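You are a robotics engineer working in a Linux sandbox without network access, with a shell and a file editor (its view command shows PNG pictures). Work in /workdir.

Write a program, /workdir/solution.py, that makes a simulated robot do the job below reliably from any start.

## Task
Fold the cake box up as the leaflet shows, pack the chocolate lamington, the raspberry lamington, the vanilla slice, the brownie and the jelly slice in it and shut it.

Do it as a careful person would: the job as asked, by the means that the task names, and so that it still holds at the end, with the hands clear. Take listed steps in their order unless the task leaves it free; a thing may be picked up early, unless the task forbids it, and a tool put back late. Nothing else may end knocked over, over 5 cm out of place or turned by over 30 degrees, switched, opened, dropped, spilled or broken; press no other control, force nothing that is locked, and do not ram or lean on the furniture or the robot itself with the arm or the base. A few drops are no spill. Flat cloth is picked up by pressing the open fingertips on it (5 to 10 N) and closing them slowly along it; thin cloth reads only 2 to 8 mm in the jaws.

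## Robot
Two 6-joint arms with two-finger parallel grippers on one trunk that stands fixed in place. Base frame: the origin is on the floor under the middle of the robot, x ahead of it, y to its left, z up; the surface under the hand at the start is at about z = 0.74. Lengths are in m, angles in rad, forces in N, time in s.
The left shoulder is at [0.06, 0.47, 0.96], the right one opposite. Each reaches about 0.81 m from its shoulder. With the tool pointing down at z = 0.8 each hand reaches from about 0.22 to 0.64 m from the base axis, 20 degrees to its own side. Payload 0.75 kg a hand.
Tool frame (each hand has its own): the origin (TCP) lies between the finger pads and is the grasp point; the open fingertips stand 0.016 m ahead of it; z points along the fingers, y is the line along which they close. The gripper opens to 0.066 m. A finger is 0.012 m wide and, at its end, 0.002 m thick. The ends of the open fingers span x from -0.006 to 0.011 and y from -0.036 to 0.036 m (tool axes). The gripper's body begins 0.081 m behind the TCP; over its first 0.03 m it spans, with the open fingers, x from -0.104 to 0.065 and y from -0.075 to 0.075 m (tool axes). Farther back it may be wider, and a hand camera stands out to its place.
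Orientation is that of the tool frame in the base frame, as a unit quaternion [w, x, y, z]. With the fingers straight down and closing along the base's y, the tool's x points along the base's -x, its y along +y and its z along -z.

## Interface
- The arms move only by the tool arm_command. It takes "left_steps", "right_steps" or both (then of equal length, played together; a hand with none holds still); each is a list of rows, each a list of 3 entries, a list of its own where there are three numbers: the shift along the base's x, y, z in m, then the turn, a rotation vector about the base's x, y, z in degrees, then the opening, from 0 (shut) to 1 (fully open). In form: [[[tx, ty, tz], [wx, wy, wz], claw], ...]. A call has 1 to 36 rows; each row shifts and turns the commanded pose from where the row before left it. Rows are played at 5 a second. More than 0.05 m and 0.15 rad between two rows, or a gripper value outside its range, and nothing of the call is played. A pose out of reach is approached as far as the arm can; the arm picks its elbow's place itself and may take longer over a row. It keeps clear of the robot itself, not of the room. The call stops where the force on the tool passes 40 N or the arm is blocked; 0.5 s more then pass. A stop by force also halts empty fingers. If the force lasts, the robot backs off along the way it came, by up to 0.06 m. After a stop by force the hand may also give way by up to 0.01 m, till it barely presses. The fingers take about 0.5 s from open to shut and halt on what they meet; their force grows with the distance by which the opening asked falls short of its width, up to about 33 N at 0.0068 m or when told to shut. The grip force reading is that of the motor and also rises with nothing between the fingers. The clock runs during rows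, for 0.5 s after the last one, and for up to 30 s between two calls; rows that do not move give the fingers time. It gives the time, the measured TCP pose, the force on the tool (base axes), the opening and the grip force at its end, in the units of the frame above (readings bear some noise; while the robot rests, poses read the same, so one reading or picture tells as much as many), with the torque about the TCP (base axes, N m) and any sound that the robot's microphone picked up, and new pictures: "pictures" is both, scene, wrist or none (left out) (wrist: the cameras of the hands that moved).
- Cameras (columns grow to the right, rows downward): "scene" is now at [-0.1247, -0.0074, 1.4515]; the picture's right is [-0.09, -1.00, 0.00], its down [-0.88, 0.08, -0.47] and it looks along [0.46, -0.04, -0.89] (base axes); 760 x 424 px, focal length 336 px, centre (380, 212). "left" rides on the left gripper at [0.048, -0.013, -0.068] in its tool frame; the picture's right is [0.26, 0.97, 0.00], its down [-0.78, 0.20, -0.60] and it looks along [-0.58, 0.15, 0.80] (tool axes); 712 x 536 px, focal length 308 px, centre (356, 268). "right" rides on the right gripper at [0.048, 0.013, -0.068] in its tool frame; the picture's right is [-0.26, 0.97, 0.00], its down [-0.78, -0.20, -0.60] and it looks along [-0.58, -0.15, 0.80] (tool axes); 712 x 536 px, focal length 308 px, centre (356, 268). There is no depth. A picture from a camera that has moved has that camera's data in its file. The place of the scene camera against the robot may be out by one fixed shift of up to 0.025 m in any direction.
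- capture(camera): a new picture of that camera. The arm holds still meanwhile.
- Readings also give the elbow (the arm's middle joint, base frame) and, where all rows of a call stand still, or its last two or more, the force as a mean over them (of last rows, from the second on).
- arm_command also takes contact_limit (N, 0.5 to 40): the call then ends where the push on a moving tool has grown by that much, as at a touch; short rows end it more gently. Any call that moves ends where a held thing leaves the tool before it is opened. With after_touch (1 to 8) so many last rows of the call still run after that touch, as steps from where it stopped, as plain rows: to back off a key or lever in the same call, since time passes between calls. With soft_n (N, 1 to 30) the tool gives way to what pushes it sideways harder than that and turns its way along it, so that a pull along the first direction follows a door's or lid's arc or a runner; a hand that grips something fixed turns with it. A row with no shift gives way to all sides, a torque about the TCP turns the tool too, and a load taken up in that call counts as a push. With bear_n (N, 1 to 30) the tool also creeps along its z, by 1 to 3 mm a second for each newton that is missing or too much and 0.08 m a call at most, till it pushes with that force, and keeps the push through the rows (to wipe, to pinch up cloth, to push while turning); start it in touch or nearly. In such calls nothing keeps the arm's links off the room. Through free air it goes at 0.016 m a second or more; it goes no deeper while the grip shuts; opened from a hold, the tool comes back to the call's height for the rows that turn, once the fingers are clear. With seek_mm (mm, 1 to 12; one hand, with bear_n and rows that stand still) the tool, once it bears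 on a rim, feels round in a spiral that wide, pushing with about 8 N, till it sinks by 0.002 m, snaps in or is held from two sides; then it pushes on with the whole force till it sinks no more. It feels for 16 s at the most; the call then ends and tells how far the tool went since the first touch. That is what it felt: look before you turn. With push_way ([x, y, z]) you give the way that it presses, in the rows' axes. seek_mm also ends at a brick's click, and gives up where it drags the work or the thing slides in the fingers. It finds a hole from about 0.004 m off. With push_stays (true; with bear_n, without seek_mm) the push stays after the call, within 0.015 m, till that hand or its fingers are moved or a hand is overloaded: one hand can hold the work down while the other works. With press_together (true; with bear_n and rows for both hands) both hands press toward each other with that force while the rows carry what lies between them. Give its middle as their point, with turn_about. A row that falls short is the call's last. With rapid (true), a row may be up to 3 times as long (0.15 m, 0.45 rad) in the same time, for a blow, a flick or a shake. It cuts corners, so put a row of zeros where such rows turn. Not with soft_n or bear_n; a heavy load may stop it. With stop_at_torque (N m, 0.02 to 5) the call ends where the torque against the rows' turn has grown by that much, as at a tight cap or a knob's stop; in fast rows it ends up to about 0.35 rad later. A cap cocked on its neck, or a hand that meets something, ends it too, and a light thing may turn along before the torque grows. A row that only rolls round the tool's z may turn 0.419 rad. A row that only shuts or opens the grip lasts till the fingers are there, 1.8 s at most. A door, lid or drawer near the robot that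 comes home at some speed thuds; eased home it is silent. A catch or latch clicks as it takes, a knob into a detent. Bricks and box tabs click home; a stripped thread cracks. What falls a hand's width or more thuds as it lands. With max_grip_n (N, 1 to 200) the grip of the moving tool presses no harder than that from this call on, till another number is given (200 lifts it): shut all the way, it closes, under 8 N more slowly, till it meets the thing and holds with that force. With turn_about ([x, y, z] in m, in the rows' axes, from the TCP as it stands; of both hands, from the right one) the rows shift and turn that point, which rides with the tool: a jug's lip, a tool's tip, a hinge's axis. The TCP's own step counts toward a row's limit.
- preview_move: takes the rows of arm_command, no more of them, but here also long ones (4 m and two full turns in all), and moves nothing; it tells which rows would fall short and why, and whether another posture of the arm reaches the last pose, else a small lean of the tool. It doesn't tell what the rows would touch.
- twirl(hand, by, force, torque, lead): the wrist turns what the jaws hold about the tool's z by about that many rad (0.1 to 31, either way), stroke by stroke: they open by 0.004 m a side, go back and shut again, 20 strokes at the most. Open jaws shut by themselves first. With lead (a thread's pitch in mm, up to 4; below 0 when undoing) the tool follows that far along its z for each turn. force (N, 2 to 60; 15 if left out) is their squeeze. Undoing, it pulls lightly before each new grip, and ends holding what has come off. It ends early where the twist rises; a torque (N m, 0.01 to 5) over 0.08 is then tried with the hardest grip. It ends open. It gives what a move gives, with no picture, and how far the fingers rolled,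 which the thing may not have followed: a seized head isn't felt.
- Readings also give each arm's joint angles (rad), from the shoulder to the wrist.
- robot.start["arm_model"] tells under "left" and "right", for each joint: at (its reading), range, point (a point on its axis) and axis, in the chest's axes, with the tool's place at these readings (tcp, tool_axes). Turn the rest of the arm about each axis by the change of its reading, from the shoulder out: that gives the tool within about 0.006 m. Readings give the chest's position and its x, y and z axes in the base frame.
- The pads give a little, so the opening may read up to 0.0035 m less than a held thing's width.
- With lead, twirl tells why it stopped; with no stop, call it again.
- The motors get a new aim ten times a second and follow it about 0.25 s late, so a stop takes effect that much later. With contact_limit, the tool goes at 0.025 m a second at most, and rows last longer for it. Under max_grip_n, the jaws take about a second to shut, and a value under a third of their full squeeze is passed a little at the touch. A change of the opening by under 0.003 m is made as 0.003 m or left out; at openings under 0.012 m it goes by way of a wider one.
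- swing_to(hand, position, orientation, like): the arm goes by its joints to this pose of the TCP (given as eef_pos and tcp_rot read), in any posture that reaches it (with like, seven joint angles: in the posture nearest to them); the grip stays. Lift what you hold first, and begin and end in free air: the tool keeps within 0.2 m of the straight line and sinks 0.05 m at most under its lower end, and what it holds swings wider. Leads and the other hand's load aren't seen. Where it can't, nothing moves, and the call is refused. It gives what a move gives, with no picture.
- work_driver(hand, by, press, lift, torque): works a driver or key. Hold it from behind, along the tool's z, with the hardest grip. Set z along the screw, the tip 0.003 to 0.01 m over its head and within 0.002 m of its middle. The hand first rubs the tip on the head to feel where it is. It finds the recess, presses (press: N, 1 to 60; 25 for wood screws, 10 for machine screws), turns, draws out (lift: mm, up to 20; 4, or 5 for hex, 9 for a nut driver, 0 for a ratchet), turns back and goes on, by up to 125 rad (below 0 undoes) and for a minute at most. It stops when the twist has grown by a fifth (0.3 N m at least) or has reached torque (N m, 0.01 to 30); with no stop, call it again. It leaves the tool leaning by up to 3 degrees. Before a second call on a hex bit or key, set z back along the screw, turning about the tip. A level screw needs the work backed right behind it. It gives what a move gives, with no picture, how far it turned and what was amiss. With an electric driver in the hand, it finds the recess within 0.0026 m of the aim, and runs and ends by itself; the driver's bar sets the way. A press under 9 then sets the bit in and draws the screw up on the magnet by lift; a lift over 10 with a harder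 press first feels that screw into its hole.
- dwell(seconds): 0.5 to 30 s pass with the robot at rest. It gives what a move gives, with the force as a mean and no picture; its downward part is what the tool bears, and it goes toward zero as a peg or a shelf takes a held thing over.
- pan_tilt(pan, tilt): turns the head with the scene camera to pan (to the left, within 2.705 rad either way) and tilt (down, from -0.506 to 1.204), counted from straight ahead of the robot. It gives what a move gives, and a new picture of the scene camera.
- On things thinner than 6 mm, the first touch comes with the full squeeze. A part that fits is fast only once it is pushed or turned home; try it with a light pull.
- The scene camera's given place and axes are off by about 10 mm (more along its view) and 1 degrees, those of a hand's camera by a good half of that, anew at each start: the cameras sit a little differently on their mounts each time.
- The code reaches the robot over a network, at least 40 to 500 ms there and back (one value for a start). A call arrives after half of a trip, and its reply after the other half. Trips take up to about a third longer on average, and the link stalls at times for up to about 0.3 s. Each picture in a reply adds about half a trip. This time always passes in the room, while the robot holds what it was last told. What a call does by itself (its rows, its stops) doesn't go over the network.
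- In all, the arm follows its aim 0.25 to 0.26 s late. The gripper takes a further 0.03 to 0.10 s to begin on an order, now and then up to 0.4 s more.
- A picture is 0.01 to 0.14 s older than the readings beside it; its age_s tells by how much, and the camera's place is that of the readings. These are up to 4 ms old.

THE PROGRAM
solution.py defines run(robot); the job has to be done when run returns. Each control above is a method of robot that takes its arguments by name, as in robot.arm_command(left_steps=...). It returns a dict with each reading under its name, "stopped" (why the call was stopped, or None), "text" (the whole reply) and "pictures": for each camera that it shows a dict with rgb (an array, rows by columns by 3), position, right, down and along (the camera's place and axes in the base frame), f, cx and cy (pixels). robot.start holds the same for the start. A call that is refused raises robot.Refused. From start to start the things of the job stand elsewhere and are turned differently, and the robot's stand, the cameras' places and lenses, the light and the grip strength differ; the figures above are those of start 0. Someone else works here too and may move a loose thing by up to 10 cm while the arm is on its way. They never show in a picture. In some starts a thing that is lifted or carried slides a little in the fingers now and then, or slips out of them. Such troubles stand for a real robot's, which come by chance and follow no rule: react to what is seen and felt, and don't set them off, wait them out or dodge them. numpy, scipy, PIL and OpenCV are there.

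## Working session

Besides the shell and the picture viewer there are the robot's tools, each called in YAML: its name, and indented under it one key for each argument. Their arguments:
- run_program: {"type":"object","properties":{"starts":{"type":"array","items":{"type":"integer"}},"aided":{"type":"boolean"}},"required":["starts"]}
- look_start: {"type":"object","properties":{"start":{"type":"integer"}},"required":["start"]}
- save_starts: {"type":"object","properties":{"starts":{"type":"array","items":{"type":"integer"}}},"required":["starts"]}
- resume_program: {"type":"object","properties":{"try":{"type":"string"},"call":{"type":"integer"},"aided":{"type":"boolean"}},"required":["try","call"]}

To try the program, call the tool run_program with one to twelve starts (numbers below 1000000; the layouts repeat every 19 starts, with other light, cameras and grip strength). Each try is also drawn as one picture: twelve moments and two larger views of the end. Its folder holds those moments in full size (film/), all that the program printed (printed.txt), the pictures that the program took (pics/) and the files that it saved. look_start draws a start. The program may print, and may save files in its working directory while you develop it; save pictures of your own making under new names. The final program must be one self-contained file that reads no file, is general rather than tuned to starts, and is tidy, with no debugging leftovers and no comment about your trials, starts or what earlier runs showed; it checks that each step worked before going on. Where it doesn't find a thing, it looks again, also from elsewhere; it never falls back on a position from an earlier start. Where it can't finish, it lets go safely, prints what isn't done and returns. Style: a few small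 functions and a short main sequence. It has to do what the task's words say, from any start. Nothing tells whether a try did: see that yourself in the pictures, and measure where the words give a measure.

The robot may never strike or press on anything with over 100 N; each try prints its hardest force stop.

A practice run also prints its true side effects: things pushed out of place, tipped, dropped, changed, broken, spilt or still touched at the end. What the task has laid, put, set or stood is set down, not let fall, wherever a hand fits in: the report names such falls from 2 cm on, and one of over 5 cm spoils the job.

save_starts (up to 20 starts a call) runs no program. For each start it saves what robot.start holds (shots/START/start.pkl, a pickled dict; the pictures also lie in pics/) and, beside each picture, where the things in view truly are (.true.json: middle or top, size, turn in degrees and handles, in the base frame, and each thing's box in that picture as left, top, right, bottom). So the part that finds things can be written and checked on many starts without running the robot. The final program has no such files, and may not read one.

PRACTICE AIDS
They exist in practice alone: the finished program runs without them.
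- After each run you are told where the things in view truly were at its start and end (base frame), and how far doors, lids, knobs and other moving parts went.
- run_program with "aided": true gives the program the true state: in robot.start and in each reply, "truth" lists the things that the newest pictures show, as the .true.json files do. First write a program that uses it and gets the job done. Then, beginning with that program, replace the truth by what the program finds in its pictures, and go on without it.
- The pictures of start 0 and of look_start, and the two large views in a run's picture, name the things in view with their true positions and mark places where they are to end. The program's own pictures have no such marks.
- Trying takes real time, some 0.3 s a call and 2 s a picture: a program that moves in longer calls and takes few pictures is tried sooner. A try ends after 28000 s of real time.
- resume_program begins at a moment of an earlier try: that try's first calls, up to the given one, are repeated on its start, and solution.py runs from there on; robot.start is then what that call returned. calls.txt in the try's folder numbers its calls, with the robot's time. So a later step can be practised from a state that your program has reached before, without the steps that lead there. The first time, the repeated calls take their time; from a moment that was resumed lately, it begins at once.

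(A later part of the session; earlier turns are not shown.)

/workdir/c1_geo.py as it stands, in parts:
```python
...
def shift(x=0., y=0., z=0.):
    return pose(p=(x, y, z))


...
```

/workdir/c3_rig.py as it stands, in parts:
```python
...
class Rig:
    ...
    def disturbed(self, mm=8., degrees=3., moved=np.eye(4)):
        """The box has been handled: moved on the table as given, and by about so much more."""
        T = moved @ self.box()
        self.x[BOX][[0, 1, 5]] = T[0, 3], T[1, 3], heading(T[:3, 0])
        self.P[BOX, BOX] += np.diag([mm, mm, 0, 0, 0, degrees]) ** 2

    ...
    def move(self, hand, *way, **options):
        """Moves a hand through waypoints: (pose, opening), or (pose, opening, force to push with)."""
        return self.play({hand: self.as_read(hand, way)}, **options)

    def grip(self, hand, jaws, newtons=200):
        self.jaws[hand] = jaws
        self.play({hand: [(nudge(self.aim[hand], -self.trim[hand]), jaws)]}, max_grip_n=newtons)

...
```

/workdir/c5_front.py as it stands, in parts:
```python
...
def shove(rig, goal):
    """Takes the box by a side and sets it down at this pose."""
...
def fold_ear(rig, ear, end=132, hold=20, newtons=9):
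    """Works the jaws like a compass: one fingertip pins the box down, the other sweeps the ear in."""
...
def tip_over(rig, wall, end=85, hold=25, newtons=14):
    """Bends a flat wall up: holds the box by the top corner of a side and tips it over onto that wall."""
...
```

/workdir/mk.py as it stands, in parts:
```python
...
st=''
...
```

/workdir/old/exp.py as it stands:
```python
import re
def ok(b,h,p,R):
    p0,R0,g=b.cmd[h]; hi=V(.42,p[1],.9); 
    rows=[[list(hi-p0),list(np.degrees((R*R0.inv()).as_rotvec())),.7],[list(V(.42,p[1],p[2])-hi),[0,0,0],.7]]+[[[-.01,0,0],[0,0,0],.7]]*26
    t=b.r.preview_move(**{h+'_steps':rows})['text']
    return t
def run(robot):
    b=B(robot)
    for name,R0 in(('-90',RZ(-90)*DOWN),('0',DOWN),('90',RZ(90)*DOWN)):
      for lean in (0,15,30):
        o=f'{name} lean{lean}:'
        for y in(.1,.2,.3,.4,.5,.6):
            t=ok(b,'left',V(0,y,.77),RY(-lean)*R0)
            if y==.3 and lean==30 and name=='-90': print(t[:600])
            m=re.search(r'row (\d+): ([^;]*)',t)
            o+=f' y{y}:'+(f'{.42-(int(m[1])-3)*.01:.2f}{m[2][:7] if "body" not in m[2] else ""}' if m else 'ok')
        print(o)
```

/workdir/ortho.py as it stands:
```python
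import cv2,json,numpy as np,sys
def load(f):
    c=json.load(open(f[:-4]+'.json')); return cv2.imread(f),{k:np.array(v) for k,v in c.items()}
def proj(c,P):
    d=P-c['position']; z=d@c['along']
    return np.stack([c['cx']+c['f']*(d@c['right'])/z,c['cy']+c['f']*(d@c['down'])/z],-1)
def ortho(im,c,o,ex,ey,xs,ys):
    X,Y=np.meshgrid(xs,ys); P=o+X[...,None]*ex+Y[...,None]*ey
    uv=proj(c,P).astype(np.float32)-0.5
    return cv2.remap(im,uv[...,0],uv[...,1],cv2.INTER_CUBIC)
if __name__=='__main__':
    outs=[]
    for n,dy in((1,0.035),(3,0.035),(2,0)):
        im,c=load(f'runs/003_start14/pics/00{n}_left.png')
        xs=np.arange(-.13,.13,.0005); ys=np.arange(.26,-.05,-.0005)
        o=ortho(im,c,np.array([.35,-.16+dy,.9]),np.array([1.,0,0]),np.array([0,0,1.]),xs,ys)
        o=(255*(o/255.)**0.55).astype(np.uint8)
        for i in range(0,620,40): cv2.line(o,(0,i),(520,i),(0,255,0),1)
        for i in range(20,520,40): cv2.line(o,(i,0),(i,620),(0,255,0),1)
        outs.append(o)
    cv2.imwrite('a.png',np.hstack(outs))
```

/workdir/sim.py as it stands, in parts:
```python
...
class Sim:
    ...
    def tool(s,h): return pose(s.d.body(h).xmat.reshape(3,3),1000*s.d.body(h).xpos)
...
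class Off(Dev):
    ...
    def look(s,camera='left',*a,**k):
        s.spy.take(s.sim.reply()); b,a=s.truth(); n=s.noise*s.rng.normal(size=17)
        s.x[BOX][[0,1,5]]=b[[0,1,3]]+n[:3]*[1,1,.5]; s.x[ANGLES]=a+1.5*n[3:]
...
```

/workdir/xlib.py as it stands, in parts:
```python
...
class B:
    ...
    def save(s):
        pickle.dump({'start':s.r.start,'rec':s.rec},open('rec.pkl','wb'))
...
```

```bash
cd /workdir; cat dev.py exp.py mk.py f.sh sim.py
```

```text
# ================================================================ development only
import pickle, base64, time
np.set_printoptions(precision=1, suppress=True, linewidth=200)
SHORT = dict(zip(CREASES, 'RS LS RFE LFE RBE LBE FW WT IW BW LID FL RW LW'.split()))
KEEP = ('x', 'P', 'aim', 'trim', 'going', 'jaws', 'mount')


class Spy:
    def __init__(s, robot, n0, T):
        s.r, s.n, s.T, s.start, s.Refused, s.log, s.rig = robot, n0, T, robot.start, robot.Refused, {}, None
        s.take(robot.start)

    def take(s, r):
        for t in r.get('truth', []): s.T[t['name']] = t

    def __getattr__(s, name):
        def call(**k):
            if s.rig: s.rig.snap()
            r = getattr(s.r, name)(**k); s.n += 1; s.take(r)
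            for l in r['text'].split('\n'):
                if l.strip() and not l.startswith(('taken', 'time_s', 'left_', 'right_', 'chest', 'head pan', 'left joints allow', 'right joints allow', 'stops so far', 'picture')):
                    print(f'  [{s.n}] ' + l.replace('hand out of reach, approached as far as the arm can', 'OOR')[:120])
            return r
        return call


class Dev(Rig):
    def __init__(s, robot, pin=True):
        st = pickle.loads(base64.b64decode(RESUME)) if RESUME else None
        spy = Spy(robot, st['n'] if st else 0, st['T'] if st else {})
        s.pin, s.looks, s.score = pin, [], 0
        if st:
            spy.start = {**st['now'], **robot.start, 'arm_model': st['now']['arm_model'], 'chest position': st['now']['chest position']}
        super().__init__(spy); spy.rig = s; s.spy = spy
        if st: s.__dict__.update(st['state'])

    def snap(s):
        extra = {k: v for k, v in s.__dict__.items() if k in KEEP or k in getattr(Rig, 'MORE', ())}
        now = {k: v for k, v in s.now.items() if k not in ('pictures', 'truth', 'text')}
        now.update({k: s.spy.start[k] for k in ('arm_model', 'chest position')})
        s.spy.log[s.spy.n] = pickle.dumps(dict(n=s.spy.n, T=s.spy.T, now=now, state=extra))

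    def play(s, *a, **k):
        s.snap(); keep = s.spy.rig; s.spy.rig = None
        try: return super().play(*a, **k)
        finally: s.spy.rig = keep

    def truth(s):
        T = s.spy.T; b = T['cake box']
        return np.r_[1000 * (np.array(b['centre']) - [0, 0, .7415]), b['yaw']], np.array([T.get('cake box ' + c, {'now': 0})['now'] for c in CREASES])

    def A(s):
        return ' '.join(f'{SHORT[c]}={a:.0f}' for c, a in zip(CREASES, s.truth()[1]) if abs(a) > 1.5)

    def st(s, hand, F=None, k=0):
        F = s.box() if F is None else F; p = carry(inv(F) @ s.tool(hand), [0, k * s.width(hand) / 2, 0]); f = F[:3, :3].T @ s.force(hand)
        b = s.truth()[0]; d = carry(inv(s.box()), b[:3])
        return (f' [{s.spy.n}]({p[0]:.0f},{p[1]:.0f},{p[2]:.0f} w{s.width(hand):.0f} g{s.squeeze(hand):.0f} F{f[0]:.0f},{f[1]:.0f},{f[2]:.0f}'
                f' b{d[0]:.0f},{d[1]:.0f},{b[2]:.0f} y{b[3] - s.x[BOX][5]:.0f} {s.A()})')

    def capture(s, camera):
        p = super().capture(camera)
        s.looks.append(dict(n=s.spy.n, camera=camera, x=s.x.copy(), P=s.P.copy(), mount=dict(s.mount), now={k: v for k, v in s.now.items() if k not in ('text', 'truth')}, T=dict(s.spy.T)))
        s.looks[-1]['now']['pictures'] = {camera: s.now['pictures'][camera]}
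        return p

    def use_truth(s):
        b, a = s.truth()
        for i, v, sp in zip((0, 1, 5), b[[0, 1, 3]], (6, 6, 2)): s.forget(BOX.start + i, v, sp)
        for c, v in zip(CREASES, a): s.expect(c, v, .5)

    def look(s, camera, *a, **k):
        if not s.pin:
            p = super().look(camera, *a, **k)
        else:
            p = s.capture(camera)
            b, a = s.truth(); s.disturbed(1, .3)
            if abs(b[:2] - s.x[BOX][:2]).max() > 25 or abs(b[3] - s.x[BOX][5]) > 8: s.use_truth()
            for c, v in zip(CREASES, a): s.expect(c, v, .5)
            s.x, s.P, s.score = s.fit(p, s.x)
        im = np.ascontiguousarray(np.clip(p.rgb[..., ::-1], 0, 255).astype(np.uint8)); cam = s.camera(p)
        for name, T in s.frames().items():
            O = np.array(PANELS[name][3], float); O = carry(T, np.c_[O, np.zeros(len(O))])
            for a_, b_ in zip(O, np.roll(O, -1, 0)):
                uv, z = p.project(cam, np.linspace(a_, b_, 12)); uv = uv[z > 15]
                if len(uv) > 1: cv2.polylines(im, [np.round(uv * 16).astype(np.int32)], False, (255, 0, 255), 1, cv2.LINE_AA, shift=4)
        cv2.imwrite(f'see_{s.spy.n:03d}_{camera}.jpg', im)
        return p

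    def done(s):
        s.snap(); pickle.dump(s.spy.log, open('states.pkl', 'wb')); pickle.dump((s.spy.start['arm_model'], s.looks), open('looks.pkl', 'wb'))


def run(robot):
    rig = Dev(robot); t0 = time.time(); print(time.strftime('%X'))
    try: trial(rig)
    except Failed as e: print('FAILED', e)
    finally: rig.done(); print('real', round(time.time() - t0), 'calls', rig.spy.n)



LEVEL = 1
def say(*a, level=1, **k):
    if level <= LEVEL: print(*a, **k)

LEVEL = 1
def say(*a, level=1, **k):
    if level <= LEVEL: print(*a, **k)

def trial(rig):
    hand = Jaws(rig, lambda: rig.hinge('front wall'), camera_side=(-1, 0, 0))
    def p(t): print(t,f'L{hand.lean():.1f} T{hand.torque():.2f}',rig.st('left').replace('RS=89 LS=89 RFE=90 LFE=90 LBE=-10',''))
    p('start')
    rig.grip('left',0,10); hand.step(lean=5,z=-10*rig.give('left')); p('lean+'); rig.grip('left',0,200); p('grip')
    for _ in range(5):
        hand.step(lean=-4); p('tilt')
    hand.step(lean=15); p('back')
    rig.grip('left',0,20)
    for _ in range(5):
        hand.step(z=-7*rig.give('left')); p('push')
    rig.move('left', (rig.tool('left'), 0)); rig.grip('left',30); p('open')
# usage: mk.py [run call]   builds solution.py for experiments (optionally with the state of an earlier try)
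import sys,glob,pickle,base64
st=''
if len(sys.argv)>2:
    d=glob.glob(f'runs/{int(sys.argv[1]):03d}_*')[0]; st=base64.b64encode(pickle.load(open(d+'/states.pkl','rb'))[int(sys.argv[2])]).decode(); print(d)
s=''.join(open(f).read() for f in sorted(glob.glob('c[0-9]_*.py')))
open('solution.py','w').write(s+f'\nRESUME={st!r}\n'+open('dev.py').read()+open('exp.py').read())
import solution
sed 's/ \[/\n[/g; s/LBE=-*[0-9]*//' | grep -v '^ *$' | cut -c1-200
# my own rough model (from measurements) of the arms and the blank, for trying out manoeuvres offline
import glob, pickle, copy, sys, mujoco
exec(''.join(open(f).read() for f in sorted(glob.glob('/workdir/c[0-9]_*.py'))))
RESUME=''
exec(open('/workdir/dev.py').read())
START=pickle.load(open('/workdir/shots/10/start.pkl','rb'))
def fmt(v): return ' '.join(f'{x:.6g}' for x in np.ravel(v))
def quat(R): return np.roll(Rotation.from_matrix(R).as_quat(),1)
def boxpts(lo,hi): return np.array([[x,y,z] for x in (lo[0],hi[0]) for y in (lo[1],hi[1]) for z in (lo[2],hi[2])],float)
def finger(s,L=75): return np.array([[x,s*y,-.5] for x in (-4.8,4.9) for y in (.4,2.4)]+[[x,s*y,-L] for x in (-4.8-.352*L,4.9+.213*L) for y in (.095*L,2.4+.4*L)])
BODY={'rail':boxpts((-22,-77,-120),(18,77,-92)),'cam':boxpts((32,-26,-105),(60,26,-82)),'d405':boxpts((-110,-22,-140),(-55,22,-98)),'palm':boxpts((-40,-35,-200),(36,35,-112))}
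def build(k=1.,pad=4.8,wt=1.15,mass=.06,muf=.8,mut=.5,muc=.4,cakes=()):
    meshes={}; 
    def mesh(n,P): meshes[n]=np.array(P,float)/1000; return n
    def panel(n):
        O=np.array(PANELS[n][3],float); par,pt,way,_=PANELS[n]
        if n=='inner wall': O=np.array(rectangle(-87,87,-205.7,-156.5))
        if n=='base': O=np.array(rectangle(-91.5,91.5,-96.5,96.5))
        P=np.r_[np.c_[O,np.full(len(O),1.5)],np.c_[O,np.full(len(O),-1.5)]]
        area=abs(np.cross(np.c_[O,0*O[:,0]],np.roll(np.c_[O,0*O[:,0]],-1,0))[:,2].sum())/2
        g=f'<geom name="{n}" type="mesh" mesh="{mesh("m"+n,P)}" mass="{mass*area/140000}" friction="{muc}" contype="1" conaffinity="15"/>'
        if len(O)==4 and n!='lid flap': g=f'<geom name="{n}" type="box" pos="{fmt(P.mean(0)/1000)}" size="{fmt(np.ptp(P,axis=0)/2000)}" mass="{mass*area/140000}" friction="{muc}" contype="1" conaffinity="15"/>'
        if par is None: j='<freejoint name="box"/>'
        else:
            H=flat_hinge(n); L=dict(ear=50,wing=175,flap=156).get(n.split()[-1],183)
            kk=k*.22/15*57.3*L/183*(wt if n=='wall top' else 1)
            j=f'<joint name="{n}" pos="{fmt(H[:3,3]/1000)}" axis="{fmt(-H[:3,1])}" stiffness="{kk}" damping="{kk*.01}" armature="2e-5" frictionloss="{kk*.035}" solimpfriction=".995 .999 .001"/>'
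        return f'<body name="{n}">{j}{g}'+''.join(panel(c) for c in NAMES if PANELS[c][0]==n)+'</body>'
    arms='';act='';eq=''
    kp=[43,265,227,10.4,37.1,10.4];da=[5.76,20,18.5,1.41,4.8,.6];fl=[.15,2.6,1.3,.05,.1,.03];ar=[.1,.395,.383,.02,.05,.01]
    for h in ('left','right'):
        a=Arm(START,h); s=''
        for i in range(6):
            s+=f'<body name="{h}{i}" gravcomp="1"><inertial pos="{fmt(a.points[i]/1000)}" mass=".3" diaginertia="1e-3 1e-3 1e-3"/><joint name="{h}{i}" pos="{fmt(a.points[i]/1000)}" axis="{fmt(a.axes[i])}" ref="{np.radians(a.at[i])}" range="{fmt(np.radians(a.range[i]))}" damping="{da[i]}" frictionloss="{fl[i]}" armature="{ar[i]}" solimpfriction=".99 .999 .001"/>'
            if i in(1,2): s+=f'<geom name="{h} link{i}" type="capsule" size=".03" fromto="{fmt(a.points[i]/1000)} {fmt(a.points[[0,2,4][i]]/1000)}" contype="{2 if h=="left" else 8}" conaffinity="{8 if h=="left" else 0}"/>'
            act+=f'<position name="{h}{i}" joint="{h}{i}" kp="{kp[i]}"/>'
        s+=f'<body name="{h}" gravcomp="1" pos="{fmt(a.home[:3,3]/1000)}" quat="{fmt(quat(a.home[:3,:3]))}">'
        for n,P in BODY.items(): s+=f'<geom name="{h} {n}" type="mesh" mesh="{mesh(n,P)}" mass=".05" contype="{2 if h=="left" else 8}" conaffinity="{8 if h=="left" else 0}" friction=".5"/>'
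        for sg in(1,-1):
            s+=f'<body gravcomp="1"><joint name="{h}f{sg}" type="slide" axis="0 {sg} 0" range="-.001 .033" armature=".24" damping="60"/><geom name="{h} f{sg:+d}" type="mesh" mesh="{mesh(f"f{sg}",finger(sg))}" mass=".03" friction="{muf} .003" condim="4" contype="{2 if h=="left" else 8}" conaffinity="{8 if h=="left" else 0}"/><geom name="{h} f{sg:+d}p" type="box" size="{pad/1000} .0012 .002" pos="0 {sg*.0012} -.002" mass=".001" friction="{muf}" contype="{2 if h=="left" else 8}" conaffinity="0"/></body>'
            act+=f'<position name="{h}f{sg}" joint="{h}f{sg}" kp="9700" forcerange="-33 33"/>'
        eq+=f'<joint joint1="{h}f1" joint2="{h}f-1" solref=".004 1" solimp=".99 .999 .001"/>'
        arms+=s+'</body>'*7
    ck=''.join(f'<body pos="{c[0]/1000} {c[1]/1000} .018"><freejoint/><geom name="cake{i}" type="mesh" mesh="{mesh("cake",boxpts((-22,-22,-14),(22,22,14)))}" mass=".03" contype="1" conaffinity="15"/></body>' for i,c in enumerate(cakes))
    b=panel('base')
    xml=f'''<mujoco><compiler angle="radian"/><option timestep=".002" integrator="implicitfast" cone="elliptic" impratio="20" noslip_iterations="3"/><default><geom solref=".005 1" solimp=".97 .995 .0005"/></default>
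    <asset>{''.join(f'<mesh name="{n}" vertex="{fmt(P)}"/>' for n,P in meshes.items())}</asset><worldbody><geom name="table" type="plane" size="2 2 .1" friction="{mut}" contype="4" conaffinity="11"/>{b}{arms}{ck}</worldbody><equality>{eq}</equality><actuator>{act}</actuator></mujoco>'''
    return mujoco.MjModel.from_xml_string(xml)

class Sim:
    Refused=ValueError
    def __init__(s,box=(400,330,0),sets={},**k):
        s.m=m=build(**k); s.d=d=mujoco.MjData(m); s.arm={h:Arm(START,h) for h in OFFSET}
        s.cq=np.array([m.joint(c).qposadr[0] for c in CREASES]); s.q={h:np.array([m.joint(f'{h}{i}').qposadr[0] for i in range(6)]) for h in OFFSET}
        s.u={h:m.actuator(h+'0').id for h in OFFSET}; s.set=np.array([sets.get(SHORT[c],0.) for c in CREASES],float)
        d.qpos[:7]=[box[0]/1000,box[1]/1000,.0015,*quat(turn(Z,box[2])[:3,:3])]; d.qpos[s.cq]=np.radians(s.set); s.cj=np.array([m.joint(c).id for c in CREASES]); s.k0=m.jnt_stiffness[s.cj].copy()
        s.reach=15+np.maximum(0,s.set)*.75; s.set=s.set-.11*s.reach*(s.set>5)
        s.cmd={};s.open={};s.qc={};s.frames=[];s.locked=False;s.peak={}
        for h,p in(('left',(350,350,280)),('right',(350,-150,250))):
            T=shift(*p)@DOWN; q=s.arm[h].posture(T); s.qc[h]=q; d.qpos[s.q[h]]=d.ctrl[s.u[h]:s.u[h]+6]=np.radians(q); s.cmd[h]=T@inv(TIPS); s.open[h]=66.
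            d.ctrl[s.u[h]+6:s.u[h]+8]=d.qpos[s.q[h][-1]+1:s.q[h][-1]+3]=.033
        s.wait(.3); s.start={**START,**s.reply()}
    def wait(s,t):
        for _ in range(int(round(t/.02))):
            a=np.degrees(s.d.qpos[s.cq]); e=a-s.set
            s.set=np.maximum(s.set,np.where(a>15,.52*(a-15),-99)); s.reach=np.maximum(s.reach,a-s.set); s.set=np.minimum(s.set,a+s.reach); s.set+=.02*np.where(abs(e)>12,e,0)/160
            s.m.jnt_stiffness[s.cj]=s.k0*15/s.reach
            s.m.qpos_spring[s.cq]=np.radians(s.set)
            if not s.locked and abs(a[6:9]-90).max()<12 and abs(a[6:9].sum()-270)<6: s.locked=True; print('  CLICK')
            if s.locked: s.m.qpos_spring[s.cq[6:9]]=np.pi/2; s.m.jnt_stiffness[[s.m.joint(c).id for c in CREASES[6:9]]]=5
            mujoco.mj_step(s.m,s.d,10)
    def tool(s,h): return pose(s.d.body(h).xmat.reshape(3,3),1000*s.d.body(h).xpos)
    def wrench(s,h):
        T,J=s.arm[h].forward(np.degrees(s.d.qpos[s.q[h]])); J=np.r_[np.degrees(J[:3])/1000,J[3:]]
        w=-np.linalg.solve(J@J.T+1e-5*np.eye(6),J@s.d.actuator_force[s.u[h]:s.u[h]+6]); return w[:3],w[3:]+np.cross(T[:3,:3]@TIPS[:3,3]/1000,w[:3])
    def reply(s,stopped=None,text=''):
        r=dict(stopped=stopped,text=text+(stopped or ''),time_s=s.d.time)
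        for h in OFFSET:
            T=s.tool(h)@inv(TIPS); q=np.zeros(7); q[Arm.JOINTS]=s.d.qpos[s.q[h]]; f,t=s.wrench(h)
            r.update({h+'_eef_pos':T[:3,3]/1000+TABLE_Z*Z,h+'_tcp_rot':quat(T[:3,:3]),h+'_force':f,h+'_wrist_torque':t,h+'_joint angles':q,
                      h+'_width':max(0,s.d.qpos[s.q[h][-1]+1:s.q[h][-1]+3].sum()),h+'_grasp_force':abs(s.d.actuator_force[s.u[h]+6])})
        B=s.d.body('base'); R=B.xmat.reshape(3,3)
        r['truth']=[dict(name='cake box',centre=B.xpos+[0,0,.74],yaw=heading(R[:,0]))]+[dict(name='cake box '+c,now=a) for c,a in zip(CREASES,np.degrees(s.d.qpos[s.cq]))]
        return r
    def dwell(s,seconds): s.calls+=1; s.wait(seconds); return s.reply()
    def arm_command(s,left_steps=None,right_steps=None,max_grip_n=None,**k):
        st={h:r for h,r in(('left',left_steps),('right',right_steps)) if r}; stopped=None; text=''; s.calls+=1
        for h in st:
            if max_grip_n: g=min(33,max_grip_n); s.m.actuator_forcerange[s.u[h]+6:s.u[h]+8]=-g,33
        for i in range(len(next(iter(st.values())))):
            q0={h:s.qc[h] for h in st}; o0=dict(s.open)
            for h,r in st.items():
                s.cmd[h]=nudge(s.cmd[h],np.r_[1000*np.array(r[i][0]),r[i][1]]); s.open[h]=66*r[i][2]; a=s.arm[h]
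                s.qc[h]=np.clip(a.inverse(s.cmd[h]@TIPS,s.qc[h]),*a.range.T); e=gap(a.forward(s.qc[h])[0],s.cmd[h]@TIPS)
                if norm(e[:3])>4 or norm(e[3:])>4: text=f'{h} hand out of reach {e}'
            for j in range(1,6):
                for h in st:
                    s.d.ctrl[s.u[h]:s.u[h]+6]=np.radians(q0[h]+(s.qc[h]-q0[h])*j/5); o=o0[h]+(s.open[h]-o0[h])*j/5
                    s.d.ctrl[s.u[h]+6:s.u[h]+8]=(o if o>.1 else -7)/2000
                s.wait(.04)
            s.note()
            if s.every and (i%s.every==s.every-1): s.shot()
            if any(max([f for n,f in s.contacts(True) if h in n],default=0)>45 and norm(s.wrench(h)[0])>40 for h in st): stopped='force stop'; break
        if stopped or text:
            for h in st: s.qc[h]=np.degrees(s.d.qpos[s.q[h]]); s.d.ctrl[s.u[h]:s.u[h]+6]=s.d.qpos[s.q[h]]; s.cmd[h]=s.tool(h)@inv(TIPS)
        s.wait(.9); return s.reply(stopped,text)
    every=0; calls=0
    def contacts(s,raw=False):
        out={}; f=np.zeros(6)
        for i,c in enumerate(s.d.contact):
            n=sorted((SHORT.get(s.m.geom(g).name,s.m.geom(g).name.replace('1p','1')) for g in c.geom),key=lambda n:not n.startswith(('left','right')))
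            mujoco.mj_contactForce(s.m,s.d,i,f); out['/'.join(n)]=out.get('/'.join(n),0)+f[0]
        out=[(n,f) for n,f in out.items() if f>.7 and not('table' in n and not n.startswith(('left','right')))]
        return out if raw else ' '.join(f'{n.replace("left ","L").replace("right ","R")}:{f:.0f}' for n,f in out)
    def note(s):
        for n,f in s.contacts(True):
            if n.startswith(('left','right')) and ' f' not in n.split('/')[0]: s.peak[n]=max(s.peak.get(n,(0,0)),(round(f),s.calls))
    view=(90,0); centre=None; zoom=1.5; size=(300,240)
    def shot(s,label='',view=None):
        az,el=view or s.view; R=(turn(Z,az)@turn(X,90-el))[:3,:3]; W,H=s.size; im=np.full((H,W,3),255,np.uint8); faces=[]
        c=np.array(s.centre if s.centre is not None else 1000*s.d.body('base').xpos+40*Z)
        px=lambda P:np.round(16*(((P-c)@R)[:,:2]*[s.zoom,-s.zoom]+[W/2,H/2])).astype(np.int32)
        for g in range(s.m.ngeom):
            n=s.m.geom(g).name; i=s.m.geom_dataid[g]
            if i<0 and n not in PANELS: continue
            V=boxpts(-s.m.geom_size[g],s.m.geom_size[g]) if i<0 else s.m.mesh_vert[s.m.mesh_vertadr[i]:][:s.m.mesh_vertnum[i]]; V=1000*(V@s.d.geom_xmat[g].reshape(3,3).T+s.d.geom_xpos[g])
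            col=(60,130,200) if n in PANELS else (200,80,60) if n.startswith('left') else (60,160,60) if n.startswith('right') else (150,100,250)
            if n in PANELS and 'ear' in n: col=(40,40,230)
            faces.append((((V-c)@R)[:,2].mean(),cv2.convexHull(px(V)),col))
        for _,P,col in sorted(faces,key=lambda f:f[0]):
            o=im.copy(); cv2.fillConvexPoly(o,P,col,cv2.LINE_AA,4); im=cv2.addWeighted(o,.25,im,.75,0); cv2.polylines(im,[P],True,col,1,cv2.LINE_AA,4)
        if el==0: y=int(H/2+c[2]*s.zoom); cv2.line(im,(0,y),(W,y),(0,0,0))
        cv2.putText(im,f'{len(s.frames)} {label}',(2,12),0,.4,(0,0,0)); cv2.rectangle(im,(0,0),(W,H),(0,0,0)); s.frames.append(im)
    def film(s,cols=4):
        F=s.frames+[s.frames[0]*0]*(-len(s.frames)%cols); cv2.imwrite('/workdir/a.png',np.vstack([np.hstack(F[i:i+cols]) for i in range(0,len(F),cols)]))

class Off(Dev):
    noise=0.; rng=np.random.default_rng(0); shots=False
    def __init__(s,sim): s.sim=sim; super().__init__(sim); s.look('left')
    def snap(s): pass
    def look(s,camera='left',*a,**k):
        s.spy.take(s.sim.reply()); b,a=s.truth(); n=s.noise*s.rng.normal(size=17)
        s.x[BOX][[0,1,5]]=b[[0,1,3]]+n[:3]*[1,1,.5]; s.x[ANGLES]=a+1.5*n[3:]
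    def st(s,*a,**k):
        if s.shots: s.sim.shot(str(s.spy.n))
        return super().st(*a,**k)[:-1]+' | '+s.sim.contacts()+')'
```

```bash
cd /workdir; cat > exp.py <<'EOF'

def trial(rig):
    rig.grip('left', 66)
    rig.move('left', (shift(z=90) @ rig.tool('left'), 66), mm=15)
    rig.disturbed()
    rig.look('left')
    print(rig.st('left'))
    shove(rig, shift(385, 320))
    for s in ('right', 'left'):
        fold_ear(rig, s + ' back ear')
    rig.look('left')
    tip_over(rig, 'back wall')
    rig.move('left', (shift(z=90) @ rig.tool('left'), 66), mm=15)
    rig.look('left')
    rig.look('scene')
    print(rig.st('left'))
EOF
python3 mk.py 45 239; ls runs | tail -3; ls pics start0/pics | head -30
```

```text
runs/045_start10
043_start10
044_start10
045_start10
pics:

start0/pics:
000_left.json
000_left.png
000_right.json
000_right.png
000_scene.json
000_scene.png
```

resume_program:
  try: "045_start10"
  call: 239
  aided: true

```text
start 10: the program ran to its end; ended at 788 s after 54 calls; force stops 3, the hardest at 60 N; side effects: none; picture: runs/046_start10/film.png
truly, at the start (base frame, m): cake box middle [0.409, 0.338, 0.741], turned 4.0 degrees; chocolate lamington middle [0.464, -0.157, 0.764], turned 58.0 degrees; cake box inside top [0.409, 0.34, 0.743], turned 4.0 degrees; raspberry lamington middle [0.505, -0.091, 0.764], turned 58.0 degrees; vanilla slice middle [0.392, -0.112, 0.763], turned 58.0 degrees; brownie middle [0.432, -0.047, 0.762], turned 58.0 degrees; jelly slice middle [0.327, -0.046, 0.763], turned 58.0 degrees; cake box front wall middle [0.418, 0.215, 0.741], turned to -0.0 degrees (shut 90.0, open 0.0); cake box wall top middle [0.42, 0.185, 0.741], turned to -0.0 degrees (shut 90.0, open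 0.0); cake box left front ear middle [0.3, 0.207, 0.741], turned to -0.0 degrees (shut 90.0, open 0.0); cake box inner wall middle [0.423, 0.156, 0.741], turned to -0.0 degrees (shut 90.0, open 0.0); cake box left side middle [0.291, 0.329, 0.741], turned to 0.0 degrees (shut 90.0, open 0.0); cake box right front ear middle [0.536, 0.225, 0.741], turned to -0.0 degrees (shut 90.0, open 0.0); cake box right side middle [0.526, 0.347, 0.741], turned to 0.0 degrees (shut 90.0, open 0.0); cake board middle [0.412, -0.08, 0.745], turned 58.0 degrees; cake box back wall middle [0.399, 0.461, 0.741], turned to -0.0 degrees (shut 90.0, open 0.0)
truly, at the end (base frame, m): cake box middle [0.37, 0.352, 0.742], turned -3.0 degrees; chocolate lamington middle [0.464, -0.157, 0.764], turned 58.0 degrees; cake box inside top [0.371, 0.354, 0.743], turned -3.0 degrees; raspberry lamington middle [0.505, -0.091, 0.764], turned 58.0 degrees; vanilla slice middle [0.392, -0.112, 0.763], turned 58.0 degrees; brownie middle [0.432, -0.047, 0.762], turned 58.0 degrees; jelly slice middle [0.327, -0.046, 0.763], turned 58.0 degrees; cake box left back ear middle [0.31, 0.463, 0.769], turned to 61.6 degrees (shut 90.0, open 0.0); cake box left side middle [0.278, 0.358, 0.768], turned to 88.4 degrees (shut 90.0, open 0.0); cake box back wall middle [0.378, 0.475, 0.742], turned to -0.0 degrees (shut 90.0, open 0.0); cake box left lid wing middle [0.277, 0.603, 0.742], turned to 0.7 degrees (shut 90.0, open 0.0); cake box right back ear middle [0.44, 0.448, 0.769], turned to 77.0 degrees (shut 90.0, open 0.0); cake box lid middle [0.385, 0.593, 0.741], turned to 0.0 degrees (shut 90.0, open 0.0); cake box left front ear middle [0.302, 0.263, 0.769], turned to 89.9 degrees (shut 90.0,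 open 0.0); cake box wall top middle [0.365, 0.259, 0.795], turned to 75.5 degrees (shut 90.0, open 0.0); cake box right side middle [0.462, 0.347, 0.768], turned to 89.0 degrees (shut 90.0, open 0.0)
truly, parts that move: cake box front wall turns from 90 (shut) to 0 (open) degrees: -0 at the start, -0 to 90.5 on the way, 89.7 at the end; cake box wall top turns from 90 (shut) to 0 (open) degrees: -0 at the start, -0 to 81 on the way, 75.5 at the end; cake box left front ear turns from 90 (shut) to 0 (open) degrees: -0 at the start, -0 to 89.9 on the way, 89.9 at the end; cake box inner wall turns from 90 (shut) to 0 (open) degrees: -0 at the start, -0 to 108.7 on the way, 100.6 at the end; cake box left side turns from 90 (shut) to 0 (open) degrees: 0 at the start, 0 to 89 on the way, 88.4 at the end; cake box right front ear turns from 90 (shut) to 0 (open) degrees: -0 at the start, -0 to -0 on the way, -0 at the end; cake box right side turns from 90 (shut) to 0 (open) degrees: 0 at the start, 0 to 89.1 on the way, 89 at the end; cake box back wall turns from 90 (shut) to 0 (open) degrees: -0 at the start, -1.5 to 13.6 on the way, -0 at the end
 LFE=90 LBE=-10 FW=90 WT=78 IW=101)
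shove  [247](112,-65,32 w2 g33 F-7,3,7 b17,-59,-1 y-1 RS=89 LS=89 RFE=90 LFE=90 LBE=-10 FW=90 WT=78 IW=101)[-2.4  3.   0.  -0.   0.  -0.5] RS=89 LS=89 RFE=90 LFE=90 LBE=-10 FW=90 WT=78 IW=101
-1 38.23032063086673
ear  [257](61,120,6 w65 g0 F2,-3,19 b-3,2,-1 y1 RS=89 LS=89 RFE=90 LFE=90 LBE=-10 FW=90 WT=78 IW=101) [258](52,117,7 w45 g0 F5,-3,7 b-2,2,-1 y1 RS=89 LS=89 RFE=90 LFE=90 RBE=46 LBE=-10 FW=90 WT=78 IW=101) [259](40,108,10 w40 g0 F-9,-3,23 b-2,2,-1 y1 RS=89 LS=89 RFE=90 LFE=90 RBE=96 LBE=-10 FW=90 WT=78 IW=101) [260](42,98,15 w64 g0 F0,2,11 b-2,3,-1 y1 RS=89 LS=89 RFE=90 LFE=90 RBE=130 LBE=-10 FW=90 WT=78 IW=101)=> RS=89 LS=89 RFE=90 LFE=90 RBE=77 LBE=-10 FW=90 WT=78 IW=101
1 42.75207380912846
ear  [269](-62,120,7 w64 g0 F-4,-0,23 b-2,-1,-1 y-1 RS=89 LS=89 RFE=90 LFE=90 RBE=77 LBE=-2 FW=90 WT=78 IW=101) [270](-53,118,7 w44 g0 F-9,-1,25 b-3,0,-1 y-1 RS=89 LS=89 RFE=90 LFE=90 RBE=77 LBE=39 FW=90 WT=78 IW=101) [271](-43,106,11 w41 g0 F2,-2,9 b-3,0,-1 y-1 RS=89 LS=89 RFE=90 LFE=90 RBE=77 LBE=96 FW=90 WT=78 IW=101) [272](-47,99,15 w65 g0 F-3,0,3 b-4,0,-1 y-1 RS=89 LS=88 RFE=90 LFE=90 RBE=77 LBE=128 FW=90 WT=78 IW=101)=> RS=89 LS=89 RFE=90 LFE=90 RBE=77 LBE=71 FW=90 WT=78 IW=101
10.210896840883862
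tip  [282](-93,84,44 w2 g33 F-0,0,3 b-4,0,-1 y-1 RS=89 LS=89 RFE=90 LFE=90 RBE=77 LBE=71 FW=90 WT=78 IW=101) [283](-95,108,45 w2 g33 F3,-4,5 b-7,16,21 y-2 RS=89 LS=88 RFE=90 LFE=90 RBE=77 LBE=71 FW=90 WT=78 IW=101 BW=12) [284](-95,117,43 w2 g33 F-8,-8,30 b-11,22,22 y-4 RS=89 LS=88 RFE=90 LFE=90 RBE=77 LBE=72 FW=90 WT=78 IW=101 BW=14)  [285] stopped in row 4 (left hand): the force on the tool passed its limit at 41 N (the readings are from after the stop); the
 [285](-95,117,42 w2 g33 F1,-1,2 b-11,22,20 y-4 RS=89 LS=88 RFE=90 LFE=90 RBE=77 LBE=72 FW=90 WT=78 IW=101 BW=12)  [286] stopped in row 4 (left hand): the force on the tool passed its limit at 59 N (the readings are from after the stop); the
 [286](-93,117,41 w2 g33 F2,-0,1 b-9,23,19 y-4 RS=89 LS=88 RFE=90 LFE=90 RBE=77 LBE=70 FW=90 WT=76 IW=101 BW=12)  [288] stopped in row 3 (left hand): the force on the tool passed its limit at 60 N (the readings are from after the stop); the
 [288](-93,115,43 w2 g33 F2,-1,4 b-10,24,15 y-5 RS=89 LS=88 RFE=90 LFE=90 RBE=77 LBE=70 FW=90 WT=76 IW=101 BW=9)=> RS=89 LS=88 RFE=90 LFE=90 RBE=77 LBE=62 FW=90 WT=76 IW=101
 [293](-96,120,181 w66 g0 F1,-0,-3 b-1,2,0 y1 RS=89 LS=88 RFE=90 LFE=90 RBE=77 LBE=62 FW=90 WT=76 IW=101)
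real 170 calls 293
```

View /workdir/runs/046_start10/film.png

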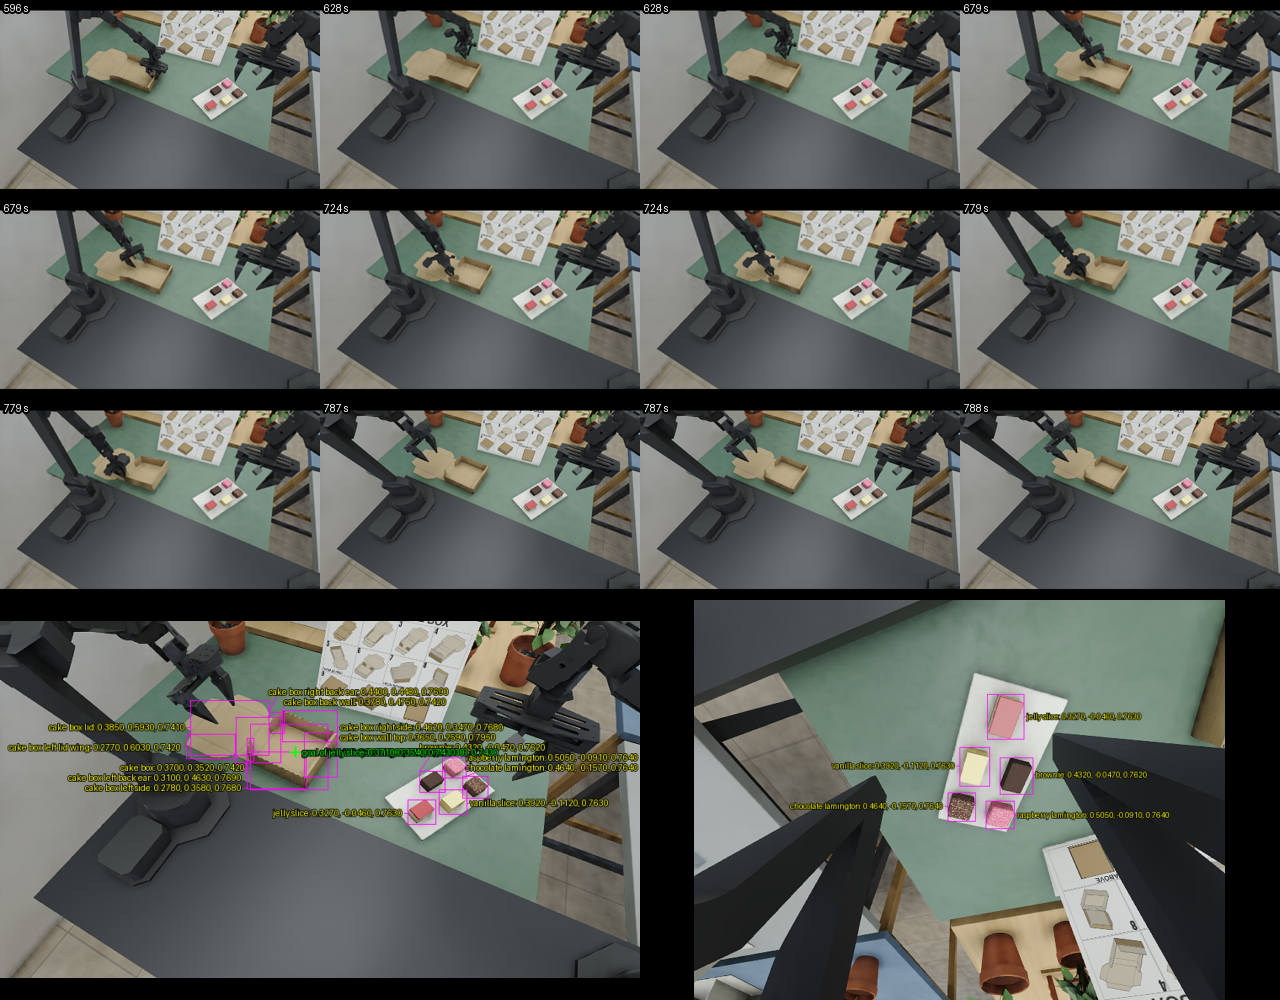

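```bash
cd /workdir; ls runs/046_start10 runs/046_start10/film runs/046_start10/pics; tail -20 runs/046_start10/calls.txt | cut -c1-200
```

```text
runs/046_start10:
calls.txt
film
film.png
looks.pkl
pics
printed.txt
see_242_left.jpg
see_250_left.jpg
see_252_left.jpg
see_264_left.jpg
see_275_left.jpg
see_292_left.jpg
see_293_scene.jpg
solution.py
states.pkl

runs/046_start10/film:
00_596s.png
01_628s.png
02_628s.png
03_679s.png
04_679s.png
05_724s.png
06_724s.png
07_779s.png
08_779s.png
09_787s.png
10_787s.png
11_788s.png

runs/046_start10/pics:
292_left.json
292_left.png
301_left.json
301_left.png
303_left.json
303_left.png
316_left.json
316_left.png
328_left.json
328_left.png
346_left.json
346_left.png
347_scene.json
347_scene.png
274 730.5 s arm_command
275 730.9 s capture
276 738.0 s arm_command
277 739.1 s arm_command
278 740.2 s arm_command
279 741.3 s arm_command
280 742.4 s arm_command
281 744.1 s arm_command
282 745.6 s arm_command
283 748.1 s arm_command
284 750.3 s arm_command
285 752.0 s arm_command
286 753.5 s arm_command
287 779.3 s dwell
288 780.8 s arm_command
289 782.0 s arm_command
290 784.3 s arm_command
291 786.3 s arm_command
292 786.6 s capture
293 787.2 s capture
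```

```bash
cd /workdir; python3 -c "
from PIL import Image
im=Image.open('runs/046_start10/film/07_779s.png'); print(im.size)
w,h=im.size
im.crop((int(w*.1),int(h*.05),int(w*.55),int(h*.6))).resize((1100,750),Image.LANCZOS).save('a.png')"; grep -n "stopped in" runs/046_start10/printed.txt | cut -c1-400; sed -n 278,290p runs/046_start10/calls.txt
```

```text
(640, 400)
9:tip  [282](-93,84,44 w2 g33 F-0,0,3 b-4,0,-1 y-1 RS=89 LS=89 RFE=90 LFE=90 RBE=77 LBE=71 FW=90 WT=78 IW=101) [283](-95,108,45 w2 g33 F3,-4,5 b-7,16,21 y-2 RS=89 LS=88 RFE=90 LFE=90 RBE=77 LBE=71 FW=90 WT=78 IW=101 BW=12) [284](-95,117,43 w2 g33 F-8,-8,30 b-11,22,22 y-4 RS=89 LS=88 RFE=90 LFE=90 RBE=77 LBE=72 FW=90 WT=78 IW=101 BW=14)  [285] stopped in row 4 (left hand): the force on the tool pas
10: [285](-95,117,42 w2 g33 F1,-1,2 b-11,22,20 y-4 RS=89 LS=88 RFE=90 LFE=90 RBE=77 LBE=72 FW=90 WT=78 IW=101 BW=12)  [286] stopped in row 4 (left hand): the force on the tool passed its limit at 59 N (the readings are from after the stop); the
11: [286](-93,117,41 w2 g33 F2,-0,1 b-9,23,19 y-4 RS=89 LS=88 RFE=90 LFE=90 RBE=77 LBE=70 FW=90 WT=76 IW=101 BW=12)  [288] stopped in row 3 (left hand): the force on the tool passed its limit at 60 N (the readings are from after the stop); the
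278 740.2 s arm_command
279 741.3 s arm_command
280 742.4 s arm_command
281 744.1 s arm_command
282 745.6 s arm_command
283 748.1 s arm_command
284 750.3 s arm_command
285 752.0 s arm_command
286 753.5 s arm_command
287 779.3 s dwell
288 780.8 s arm_command
289 782.0 s arm_command
290 784.3 s arm_command
```

View /workdir/a.png

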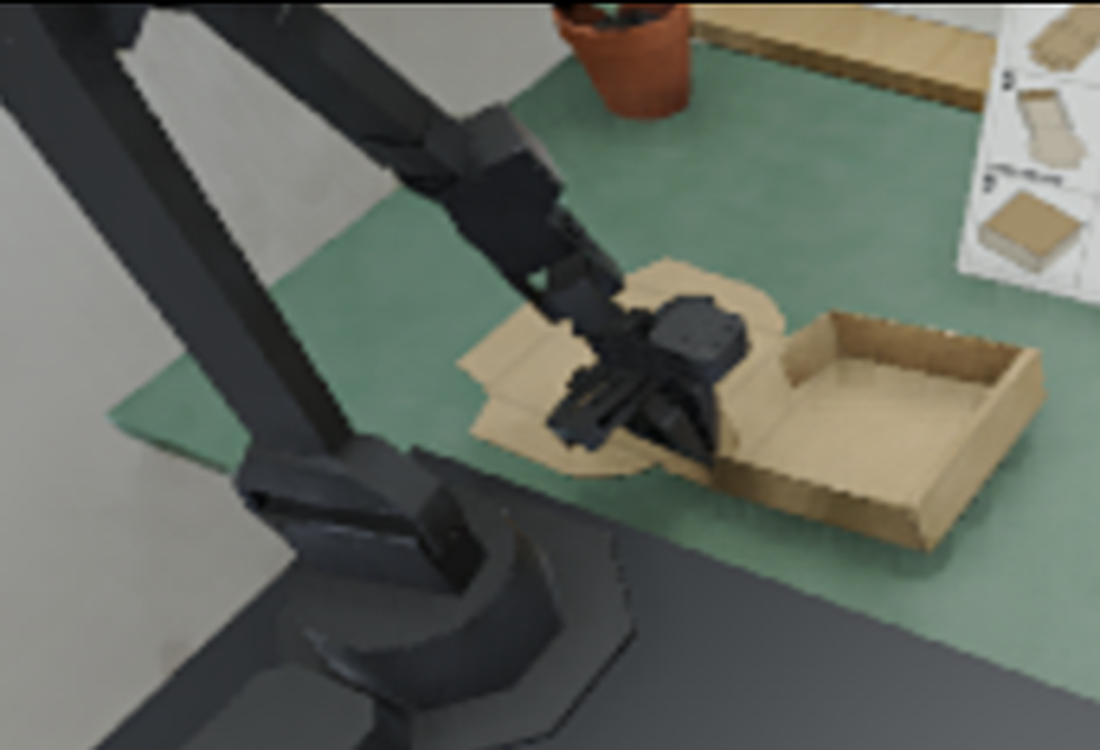

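```bash
cd /workdir; cat maps.py; python3 maps.py; python3 -c "
from PIL import Image; print(Image.open('a.png').size)"
```

```text
import cv2,json,numpy as np
from ortho import *
outs=[]
for n in range(19):
    im,c=load(f'shots/{n}/pics/000_scene.png')
    s=0.003
    ys=np.arange(.8,-.45,-s); xs=np.arange(.85,.13,-s)
    o=ortho(im,c,np.array([0,0,.74]),np.array([0,1.,0]),np.array([1.,0,0]),ys,xs)
    px=lambda x,y:(int((.8-y)/s),int((.85-x)/s))
    for r,col in((.6,(0,255,0)),(.74,(0,255,255))):
        cv2.circle(o,px(.06,-.47),int(r/s),col,1)
    cv2.circle(o,px(.06,.47),int(.6/s),(255,128,0),1)
    cv2.putText(o,str(n),(5,20),0,.7,(0,0,255),2)
    outs.append(o)
outs.append(o*0)
cv2.imwrite('a.png',np.vstack([np.hstack(outs[i:i+4]) for i in range(0,20,4)]))
(1668, 1200)
```

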